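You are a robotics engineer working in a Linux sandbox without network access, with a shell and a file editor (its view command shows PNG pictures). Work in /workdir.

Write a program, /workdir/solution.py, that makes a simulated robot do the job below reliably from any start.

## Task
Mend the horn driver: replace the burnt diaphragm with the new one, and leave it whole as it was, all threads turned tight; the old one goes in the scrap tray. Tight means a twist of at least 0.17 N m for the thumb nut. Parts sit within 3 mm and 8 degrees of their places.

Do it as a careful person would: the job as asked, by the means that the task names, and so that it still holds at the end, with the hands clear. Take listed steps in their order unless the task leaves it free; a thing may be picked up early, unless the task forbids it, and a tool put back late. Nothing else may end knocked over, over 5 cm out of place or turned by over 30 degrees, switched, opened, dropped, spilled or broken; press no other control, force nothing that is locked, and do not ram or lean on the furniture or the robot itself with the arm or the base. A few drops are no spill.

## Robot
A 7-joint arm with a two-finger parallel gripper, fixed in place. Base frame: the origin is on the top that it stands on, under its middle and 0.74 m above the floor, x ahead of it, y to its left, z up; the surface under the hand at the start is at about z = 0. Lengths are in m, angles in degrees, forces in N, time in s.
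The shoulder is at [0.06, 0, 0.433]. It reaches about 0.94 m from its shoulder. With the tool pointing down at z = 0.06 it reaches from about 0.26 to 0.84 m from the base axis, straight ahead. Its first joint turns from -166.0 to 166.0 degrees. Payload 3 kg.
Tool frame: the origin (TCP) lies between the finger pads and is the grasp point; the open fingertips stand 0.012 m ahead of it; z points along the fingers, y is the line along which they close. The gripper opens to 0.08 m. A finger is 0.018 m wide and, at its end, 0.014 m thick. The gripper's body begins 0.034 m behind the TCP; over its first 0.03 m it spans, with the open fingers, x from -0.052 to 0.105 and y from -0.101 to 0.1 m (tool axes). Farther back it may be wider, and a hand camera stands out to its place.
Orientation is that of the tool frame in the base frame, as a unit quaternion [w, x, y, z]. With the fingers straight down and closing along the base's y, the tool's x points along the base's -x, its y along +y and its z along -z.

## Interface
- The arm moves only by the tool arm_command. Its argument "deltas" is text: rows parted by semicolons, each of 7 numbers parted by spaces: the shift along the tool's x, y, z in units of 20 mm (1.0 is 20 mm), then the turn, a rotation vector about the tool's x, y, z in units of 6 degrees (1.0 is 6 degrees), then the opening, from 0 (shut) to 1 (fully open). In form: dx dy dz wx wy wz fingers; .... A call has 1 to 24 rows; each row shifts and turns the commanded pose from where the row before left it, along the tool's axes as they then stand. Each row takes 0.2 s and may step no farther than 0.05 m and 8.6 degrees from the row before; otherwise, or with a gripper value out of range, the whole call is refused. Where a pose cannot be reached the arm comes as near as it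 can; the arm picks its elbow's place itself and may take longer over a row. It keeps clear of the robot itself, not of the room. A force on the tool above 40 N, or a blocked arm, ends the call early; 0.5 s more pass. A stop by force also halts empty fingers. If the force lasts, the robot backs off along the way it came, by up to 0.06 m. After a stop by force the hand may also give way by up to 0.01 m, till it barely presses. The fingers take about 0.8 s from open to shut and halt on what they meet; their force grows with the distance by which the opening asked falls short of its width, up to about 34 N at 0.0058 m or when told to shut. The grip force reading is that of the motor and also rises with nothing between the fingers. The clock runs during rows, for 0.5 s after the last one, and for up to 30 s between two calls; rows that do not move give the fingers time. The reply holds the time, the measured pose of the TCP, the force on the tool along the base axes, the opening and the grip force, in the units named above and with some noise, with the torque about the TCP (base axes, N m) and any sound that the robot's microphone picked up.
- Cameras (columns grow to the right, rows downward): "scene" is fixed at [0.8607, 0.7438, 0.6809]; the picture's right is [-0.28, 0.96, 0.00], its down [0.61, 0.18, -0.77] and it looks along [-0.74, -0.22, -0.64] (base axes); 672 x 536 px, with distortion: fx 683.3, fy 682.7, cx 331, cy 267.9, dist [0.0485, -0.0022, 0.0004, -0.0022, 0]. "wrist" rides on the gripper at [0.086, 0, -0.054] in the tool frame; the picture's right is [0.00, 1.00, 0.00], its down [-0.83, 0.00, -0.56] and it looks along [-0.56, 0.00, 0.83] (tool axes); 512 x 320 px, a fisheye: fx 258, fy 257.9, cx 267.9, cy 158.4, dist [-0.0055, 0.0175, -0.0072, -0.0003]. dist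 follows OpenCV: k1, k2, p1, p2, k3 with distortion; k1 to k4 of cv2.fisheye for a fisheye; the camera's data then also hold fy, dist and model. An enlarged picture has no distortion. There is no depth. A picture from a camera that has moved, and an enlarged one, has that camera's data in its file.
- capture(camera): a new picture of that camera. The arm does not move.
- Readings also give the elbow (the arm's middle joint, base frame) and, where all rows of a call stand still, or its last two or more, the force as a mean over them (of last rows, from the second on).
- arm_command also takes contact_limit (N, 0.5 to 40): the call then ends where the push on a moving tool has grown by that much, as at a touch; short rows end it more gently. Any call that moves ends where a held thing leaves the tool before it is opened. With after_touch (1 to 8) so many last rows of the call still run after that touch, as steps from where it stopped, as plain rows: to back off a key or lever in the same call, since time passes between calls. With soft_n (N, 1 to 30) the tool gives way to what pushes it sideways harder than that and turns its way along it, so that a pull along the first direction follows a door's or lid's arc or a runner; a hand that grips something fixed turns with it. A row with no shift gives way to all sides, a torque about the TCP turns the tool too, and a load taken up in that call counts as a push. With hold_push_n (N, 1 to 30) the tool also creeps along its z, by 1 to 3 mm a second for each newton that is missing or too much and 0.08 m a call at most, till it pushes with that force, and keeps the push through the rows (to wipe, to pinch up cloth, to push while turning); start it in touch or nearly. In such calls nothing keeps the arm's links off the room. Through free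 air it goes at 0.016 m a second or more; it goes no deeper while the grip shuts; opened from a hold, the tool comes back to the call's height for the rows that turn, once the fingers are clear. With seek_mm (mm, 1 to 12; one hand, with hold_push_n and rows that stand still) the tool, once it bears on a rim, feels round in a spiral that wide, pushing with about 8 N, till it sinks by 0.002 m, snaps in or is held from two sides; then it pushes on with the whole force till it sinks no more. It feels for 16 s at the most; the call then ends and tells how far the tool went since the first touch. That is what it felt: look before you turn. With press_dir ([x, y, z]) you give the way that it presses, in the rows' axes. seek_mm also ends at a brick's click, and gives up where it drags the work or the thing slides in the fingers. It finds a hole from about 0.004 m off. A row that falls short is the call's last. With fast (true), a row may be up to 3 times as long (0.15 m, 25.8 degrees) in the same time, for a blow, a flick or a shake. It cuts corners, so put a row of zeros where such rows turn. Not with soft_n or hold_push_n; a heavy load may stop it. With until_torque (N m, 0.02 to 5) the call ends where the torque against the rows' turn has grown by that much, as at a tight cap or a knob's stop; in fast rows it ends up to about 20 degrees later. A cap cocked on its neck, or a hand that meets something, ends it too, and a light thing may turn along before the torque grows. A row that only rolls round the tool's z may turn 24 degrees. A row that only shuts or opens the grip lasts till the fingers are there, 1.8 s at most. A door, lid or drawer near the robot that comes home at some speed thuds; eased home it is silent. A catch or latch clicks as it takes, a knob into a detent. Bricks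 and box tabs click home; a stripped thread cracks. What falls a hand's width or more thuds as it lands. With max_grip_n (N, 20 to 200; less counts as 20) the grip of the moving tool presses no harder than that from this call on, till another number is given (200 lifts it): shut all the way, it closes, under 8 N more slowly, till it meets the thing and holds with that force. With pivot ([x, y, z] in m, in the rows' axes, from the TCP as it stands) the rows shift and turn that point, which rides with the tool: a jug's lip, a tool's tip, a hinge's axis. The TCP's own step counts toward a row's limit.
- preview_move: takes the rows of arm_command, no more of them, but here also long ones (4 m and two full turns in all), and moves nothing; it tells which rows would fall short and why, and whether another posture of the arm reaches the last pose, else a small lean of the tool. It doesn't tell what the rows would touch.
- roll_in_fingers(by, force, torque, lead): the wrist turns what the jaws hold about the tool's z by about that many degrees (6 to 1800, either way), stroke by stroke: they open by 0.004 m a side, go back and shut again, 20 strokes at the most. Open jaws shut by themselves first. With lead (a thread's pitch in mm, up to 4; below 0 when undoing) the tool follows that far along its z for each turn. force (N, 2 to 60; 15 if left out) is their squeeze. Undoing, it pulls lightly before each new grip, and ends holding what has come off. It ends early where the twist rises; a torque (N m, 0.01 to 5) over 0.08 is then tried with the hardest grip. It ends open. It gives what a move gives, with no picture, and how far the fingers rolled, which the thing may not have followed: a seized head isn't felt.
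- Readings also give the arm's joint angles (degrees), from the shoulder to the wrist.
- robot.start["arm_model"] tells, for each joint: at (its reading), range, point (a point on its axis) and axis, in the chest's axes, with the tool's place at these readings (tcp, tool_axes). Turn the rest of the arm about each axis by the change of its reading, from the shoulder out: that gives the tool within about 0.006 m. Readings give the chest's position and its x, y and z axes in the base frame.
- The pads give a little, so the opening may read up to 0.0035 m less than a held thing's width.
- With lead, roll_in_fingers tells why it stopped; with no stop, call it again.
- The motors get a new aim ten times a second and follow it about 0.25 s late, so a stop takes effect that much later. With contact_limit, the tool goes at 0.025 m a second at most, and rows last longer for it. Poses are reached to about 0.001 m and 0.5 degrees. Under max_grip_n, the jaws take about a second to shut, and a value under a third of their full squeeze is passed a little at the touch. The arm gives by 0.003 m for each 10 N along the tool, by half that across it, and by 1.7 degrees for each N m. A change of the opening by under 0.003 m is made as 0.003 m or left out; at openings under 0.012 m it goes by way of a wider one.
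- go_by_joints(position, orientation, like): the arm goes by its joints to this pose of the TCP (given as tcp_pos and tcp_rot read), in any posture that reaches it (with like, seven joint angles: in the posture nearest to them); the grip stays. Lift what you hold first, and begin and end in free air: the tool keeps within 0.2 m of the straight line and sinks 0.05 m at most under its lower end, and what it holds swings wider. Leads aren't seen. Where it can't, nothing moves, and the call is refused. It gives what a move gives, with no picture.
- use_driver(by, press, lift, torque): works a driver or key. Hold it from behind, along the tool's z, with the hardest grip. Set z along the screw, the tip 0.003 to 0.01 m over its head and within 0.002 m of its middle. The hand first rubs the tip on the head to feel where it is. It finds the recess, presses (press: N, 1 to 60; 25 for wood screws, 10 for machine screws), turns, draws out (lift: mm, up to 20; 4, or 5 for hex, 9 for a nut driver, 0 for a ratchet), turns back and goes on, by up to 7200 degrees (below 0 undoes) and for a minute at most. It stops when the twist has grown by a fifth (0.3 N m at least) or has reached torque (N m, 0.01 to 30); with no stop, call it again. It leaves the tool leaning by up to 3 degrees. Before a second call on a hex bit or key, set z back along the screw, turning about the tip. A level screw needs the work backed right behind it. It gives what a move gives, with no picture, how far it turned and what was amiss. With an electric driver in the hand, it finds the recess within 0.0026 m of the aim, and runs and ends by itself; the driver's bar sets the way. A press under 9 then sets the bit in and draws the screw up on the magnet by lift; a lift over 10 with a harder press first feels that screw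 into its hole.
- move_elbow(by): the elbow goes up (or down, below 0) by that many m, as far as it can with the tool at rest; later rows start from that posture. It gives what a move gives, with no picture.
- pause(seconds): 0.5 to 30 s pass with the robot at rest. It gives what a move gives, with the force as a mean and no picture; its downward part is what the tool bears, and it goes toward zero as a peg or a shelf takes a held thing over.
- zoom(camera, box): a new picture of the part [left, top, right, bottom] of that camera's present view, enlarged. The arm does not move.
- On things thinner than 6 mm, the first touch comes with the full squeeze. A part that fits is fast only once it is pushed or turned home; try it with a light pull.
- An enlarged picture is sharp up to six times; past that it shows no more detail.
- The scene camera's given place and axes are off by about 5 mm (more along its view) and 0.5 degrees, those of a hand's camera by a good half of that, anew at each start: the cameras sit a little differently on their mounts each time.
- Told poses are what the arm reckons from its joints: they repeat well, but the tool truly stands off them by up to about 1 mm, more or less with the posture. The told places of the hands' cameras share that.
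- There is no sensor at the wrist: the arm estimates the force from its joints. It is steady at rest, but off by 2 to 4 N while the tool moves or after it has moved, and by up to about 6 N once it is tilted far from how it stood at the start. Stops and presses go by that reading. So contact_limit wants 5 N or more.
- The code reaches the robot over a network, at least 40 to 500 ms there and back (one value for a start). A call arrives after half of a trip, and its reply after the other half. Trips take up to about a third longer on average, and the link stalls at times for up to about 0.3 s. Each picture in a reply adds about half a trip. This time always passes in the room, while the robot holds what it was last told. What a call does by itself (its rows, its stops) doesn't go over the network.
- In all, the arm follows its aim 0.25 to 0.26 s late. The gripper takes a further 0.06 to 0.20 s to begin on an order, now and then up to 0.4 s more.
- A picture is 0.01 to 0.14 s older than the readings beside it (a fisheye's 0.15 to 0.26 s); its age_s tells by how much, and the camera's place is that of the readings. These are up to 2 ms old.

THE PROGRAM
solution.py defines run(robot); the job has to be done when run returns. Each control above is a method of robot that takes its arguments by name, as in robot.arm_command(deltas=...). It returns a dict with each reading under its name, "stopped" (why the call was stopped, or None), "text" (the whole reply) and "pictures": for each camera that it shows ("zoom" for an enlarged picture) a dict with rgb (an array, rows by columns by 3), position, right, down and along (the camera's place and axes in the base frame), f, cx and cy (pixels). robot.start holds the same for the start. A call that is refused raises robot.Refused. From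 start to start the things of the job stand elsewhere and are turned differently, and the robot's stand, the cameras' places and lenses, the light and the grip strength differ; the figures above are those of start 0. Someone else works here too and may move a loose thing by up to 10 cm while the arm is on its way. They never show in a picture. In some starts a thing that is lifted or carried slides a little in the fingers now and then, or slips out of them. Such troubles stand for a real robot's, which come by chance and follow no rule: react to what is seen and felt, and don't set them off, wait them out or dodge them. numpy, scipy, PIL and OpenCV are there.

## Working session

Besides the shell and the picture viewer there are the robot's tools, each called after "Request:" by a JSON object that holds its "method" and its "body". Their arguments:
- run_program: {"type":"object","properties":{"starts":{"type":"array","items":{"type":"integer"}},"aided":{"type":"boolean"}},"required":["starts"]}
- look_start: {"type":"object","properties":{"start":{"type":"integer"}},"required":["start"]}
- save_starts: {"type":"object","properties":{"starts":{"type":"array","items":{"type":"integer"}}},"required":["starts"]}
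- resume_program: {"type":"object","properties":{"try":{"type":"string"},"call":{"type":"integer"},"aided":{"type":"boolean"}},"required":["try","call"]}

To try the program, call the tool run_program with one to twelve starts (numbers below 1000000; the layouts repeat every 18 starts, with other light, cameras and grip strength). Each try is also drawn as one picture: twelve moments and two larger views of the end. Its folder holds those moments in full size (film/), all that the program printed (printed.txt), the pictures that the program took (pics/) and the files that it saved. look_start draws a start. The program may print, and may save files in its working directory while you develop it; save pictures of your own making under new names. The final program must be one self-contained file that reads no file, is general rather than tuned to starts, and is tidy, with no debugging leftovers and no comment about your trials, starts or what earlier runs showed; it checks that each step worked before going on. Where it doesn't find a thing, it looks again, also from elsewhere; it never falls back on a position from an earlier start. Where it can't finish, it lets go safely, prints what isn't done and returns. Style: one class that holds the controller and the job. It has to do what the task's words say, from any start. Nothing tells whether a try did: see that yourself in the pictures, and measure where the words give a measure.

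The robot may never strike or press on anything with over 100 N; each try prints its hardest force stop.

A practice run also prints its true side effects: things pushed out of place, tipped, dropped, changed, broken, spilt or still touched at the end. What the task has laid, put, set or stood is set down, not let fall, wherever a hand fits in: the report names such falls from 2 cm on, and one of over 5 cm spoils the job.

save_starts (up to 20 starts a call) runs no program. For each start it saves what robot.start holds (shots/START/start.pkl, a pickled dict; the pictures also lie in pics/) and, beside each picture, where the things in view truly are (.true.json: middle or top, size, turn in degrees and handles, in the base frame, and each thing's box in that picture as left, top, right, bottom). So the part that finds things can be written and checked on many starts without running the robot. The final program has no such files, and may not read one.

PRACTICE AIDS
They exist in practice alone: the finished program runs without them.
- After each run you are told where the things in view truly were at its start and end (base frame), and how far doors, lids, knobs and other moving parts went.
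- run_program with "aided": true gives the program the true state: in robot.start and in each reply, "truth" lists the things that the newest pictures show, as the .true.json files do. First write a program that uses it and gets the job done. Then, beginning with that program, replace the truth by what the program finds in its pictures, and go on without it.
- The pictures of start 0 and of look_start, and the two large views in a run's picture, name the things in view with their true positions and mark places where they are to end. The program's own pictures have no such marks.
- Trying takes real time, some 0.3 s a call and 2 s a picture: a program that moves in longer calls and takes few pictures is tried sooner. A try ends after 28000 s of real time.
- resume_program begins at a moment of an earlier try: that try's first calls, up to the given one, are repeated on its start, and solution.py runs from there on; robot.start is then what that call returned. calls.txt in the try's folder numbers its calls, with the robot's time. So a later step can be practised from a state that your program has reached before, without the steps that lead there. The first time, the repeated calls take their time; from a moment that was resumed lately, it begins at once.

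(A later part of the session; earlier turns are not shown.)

View /workdir/v/tabs_final.png

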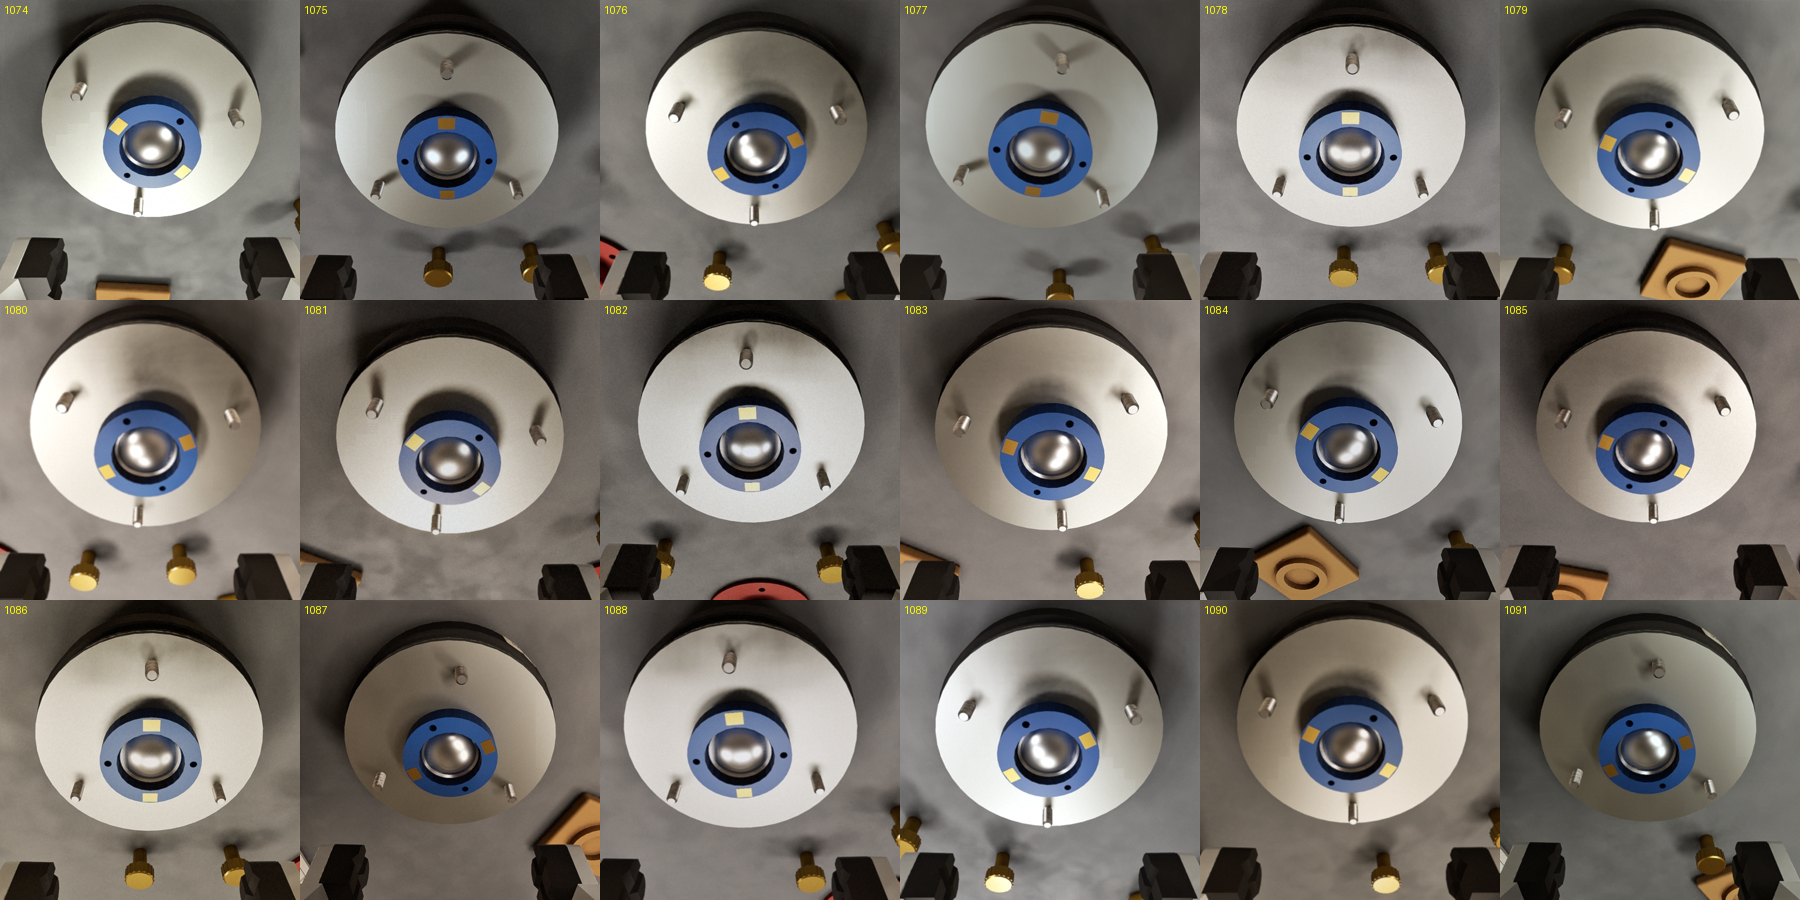

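View /workdir/v/end_final.png

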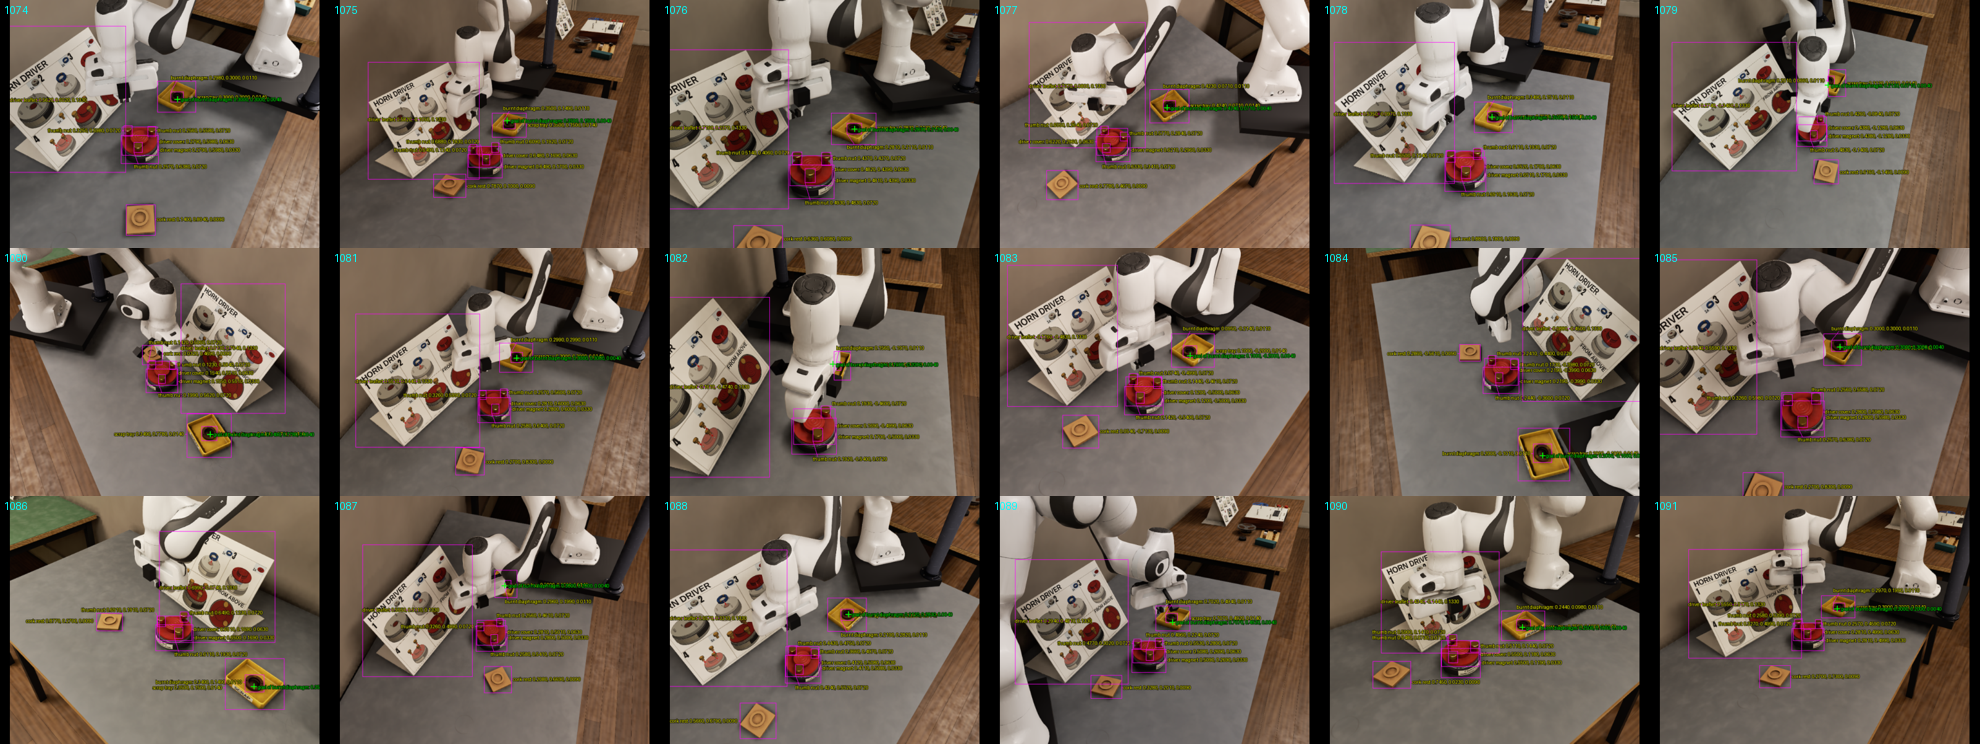

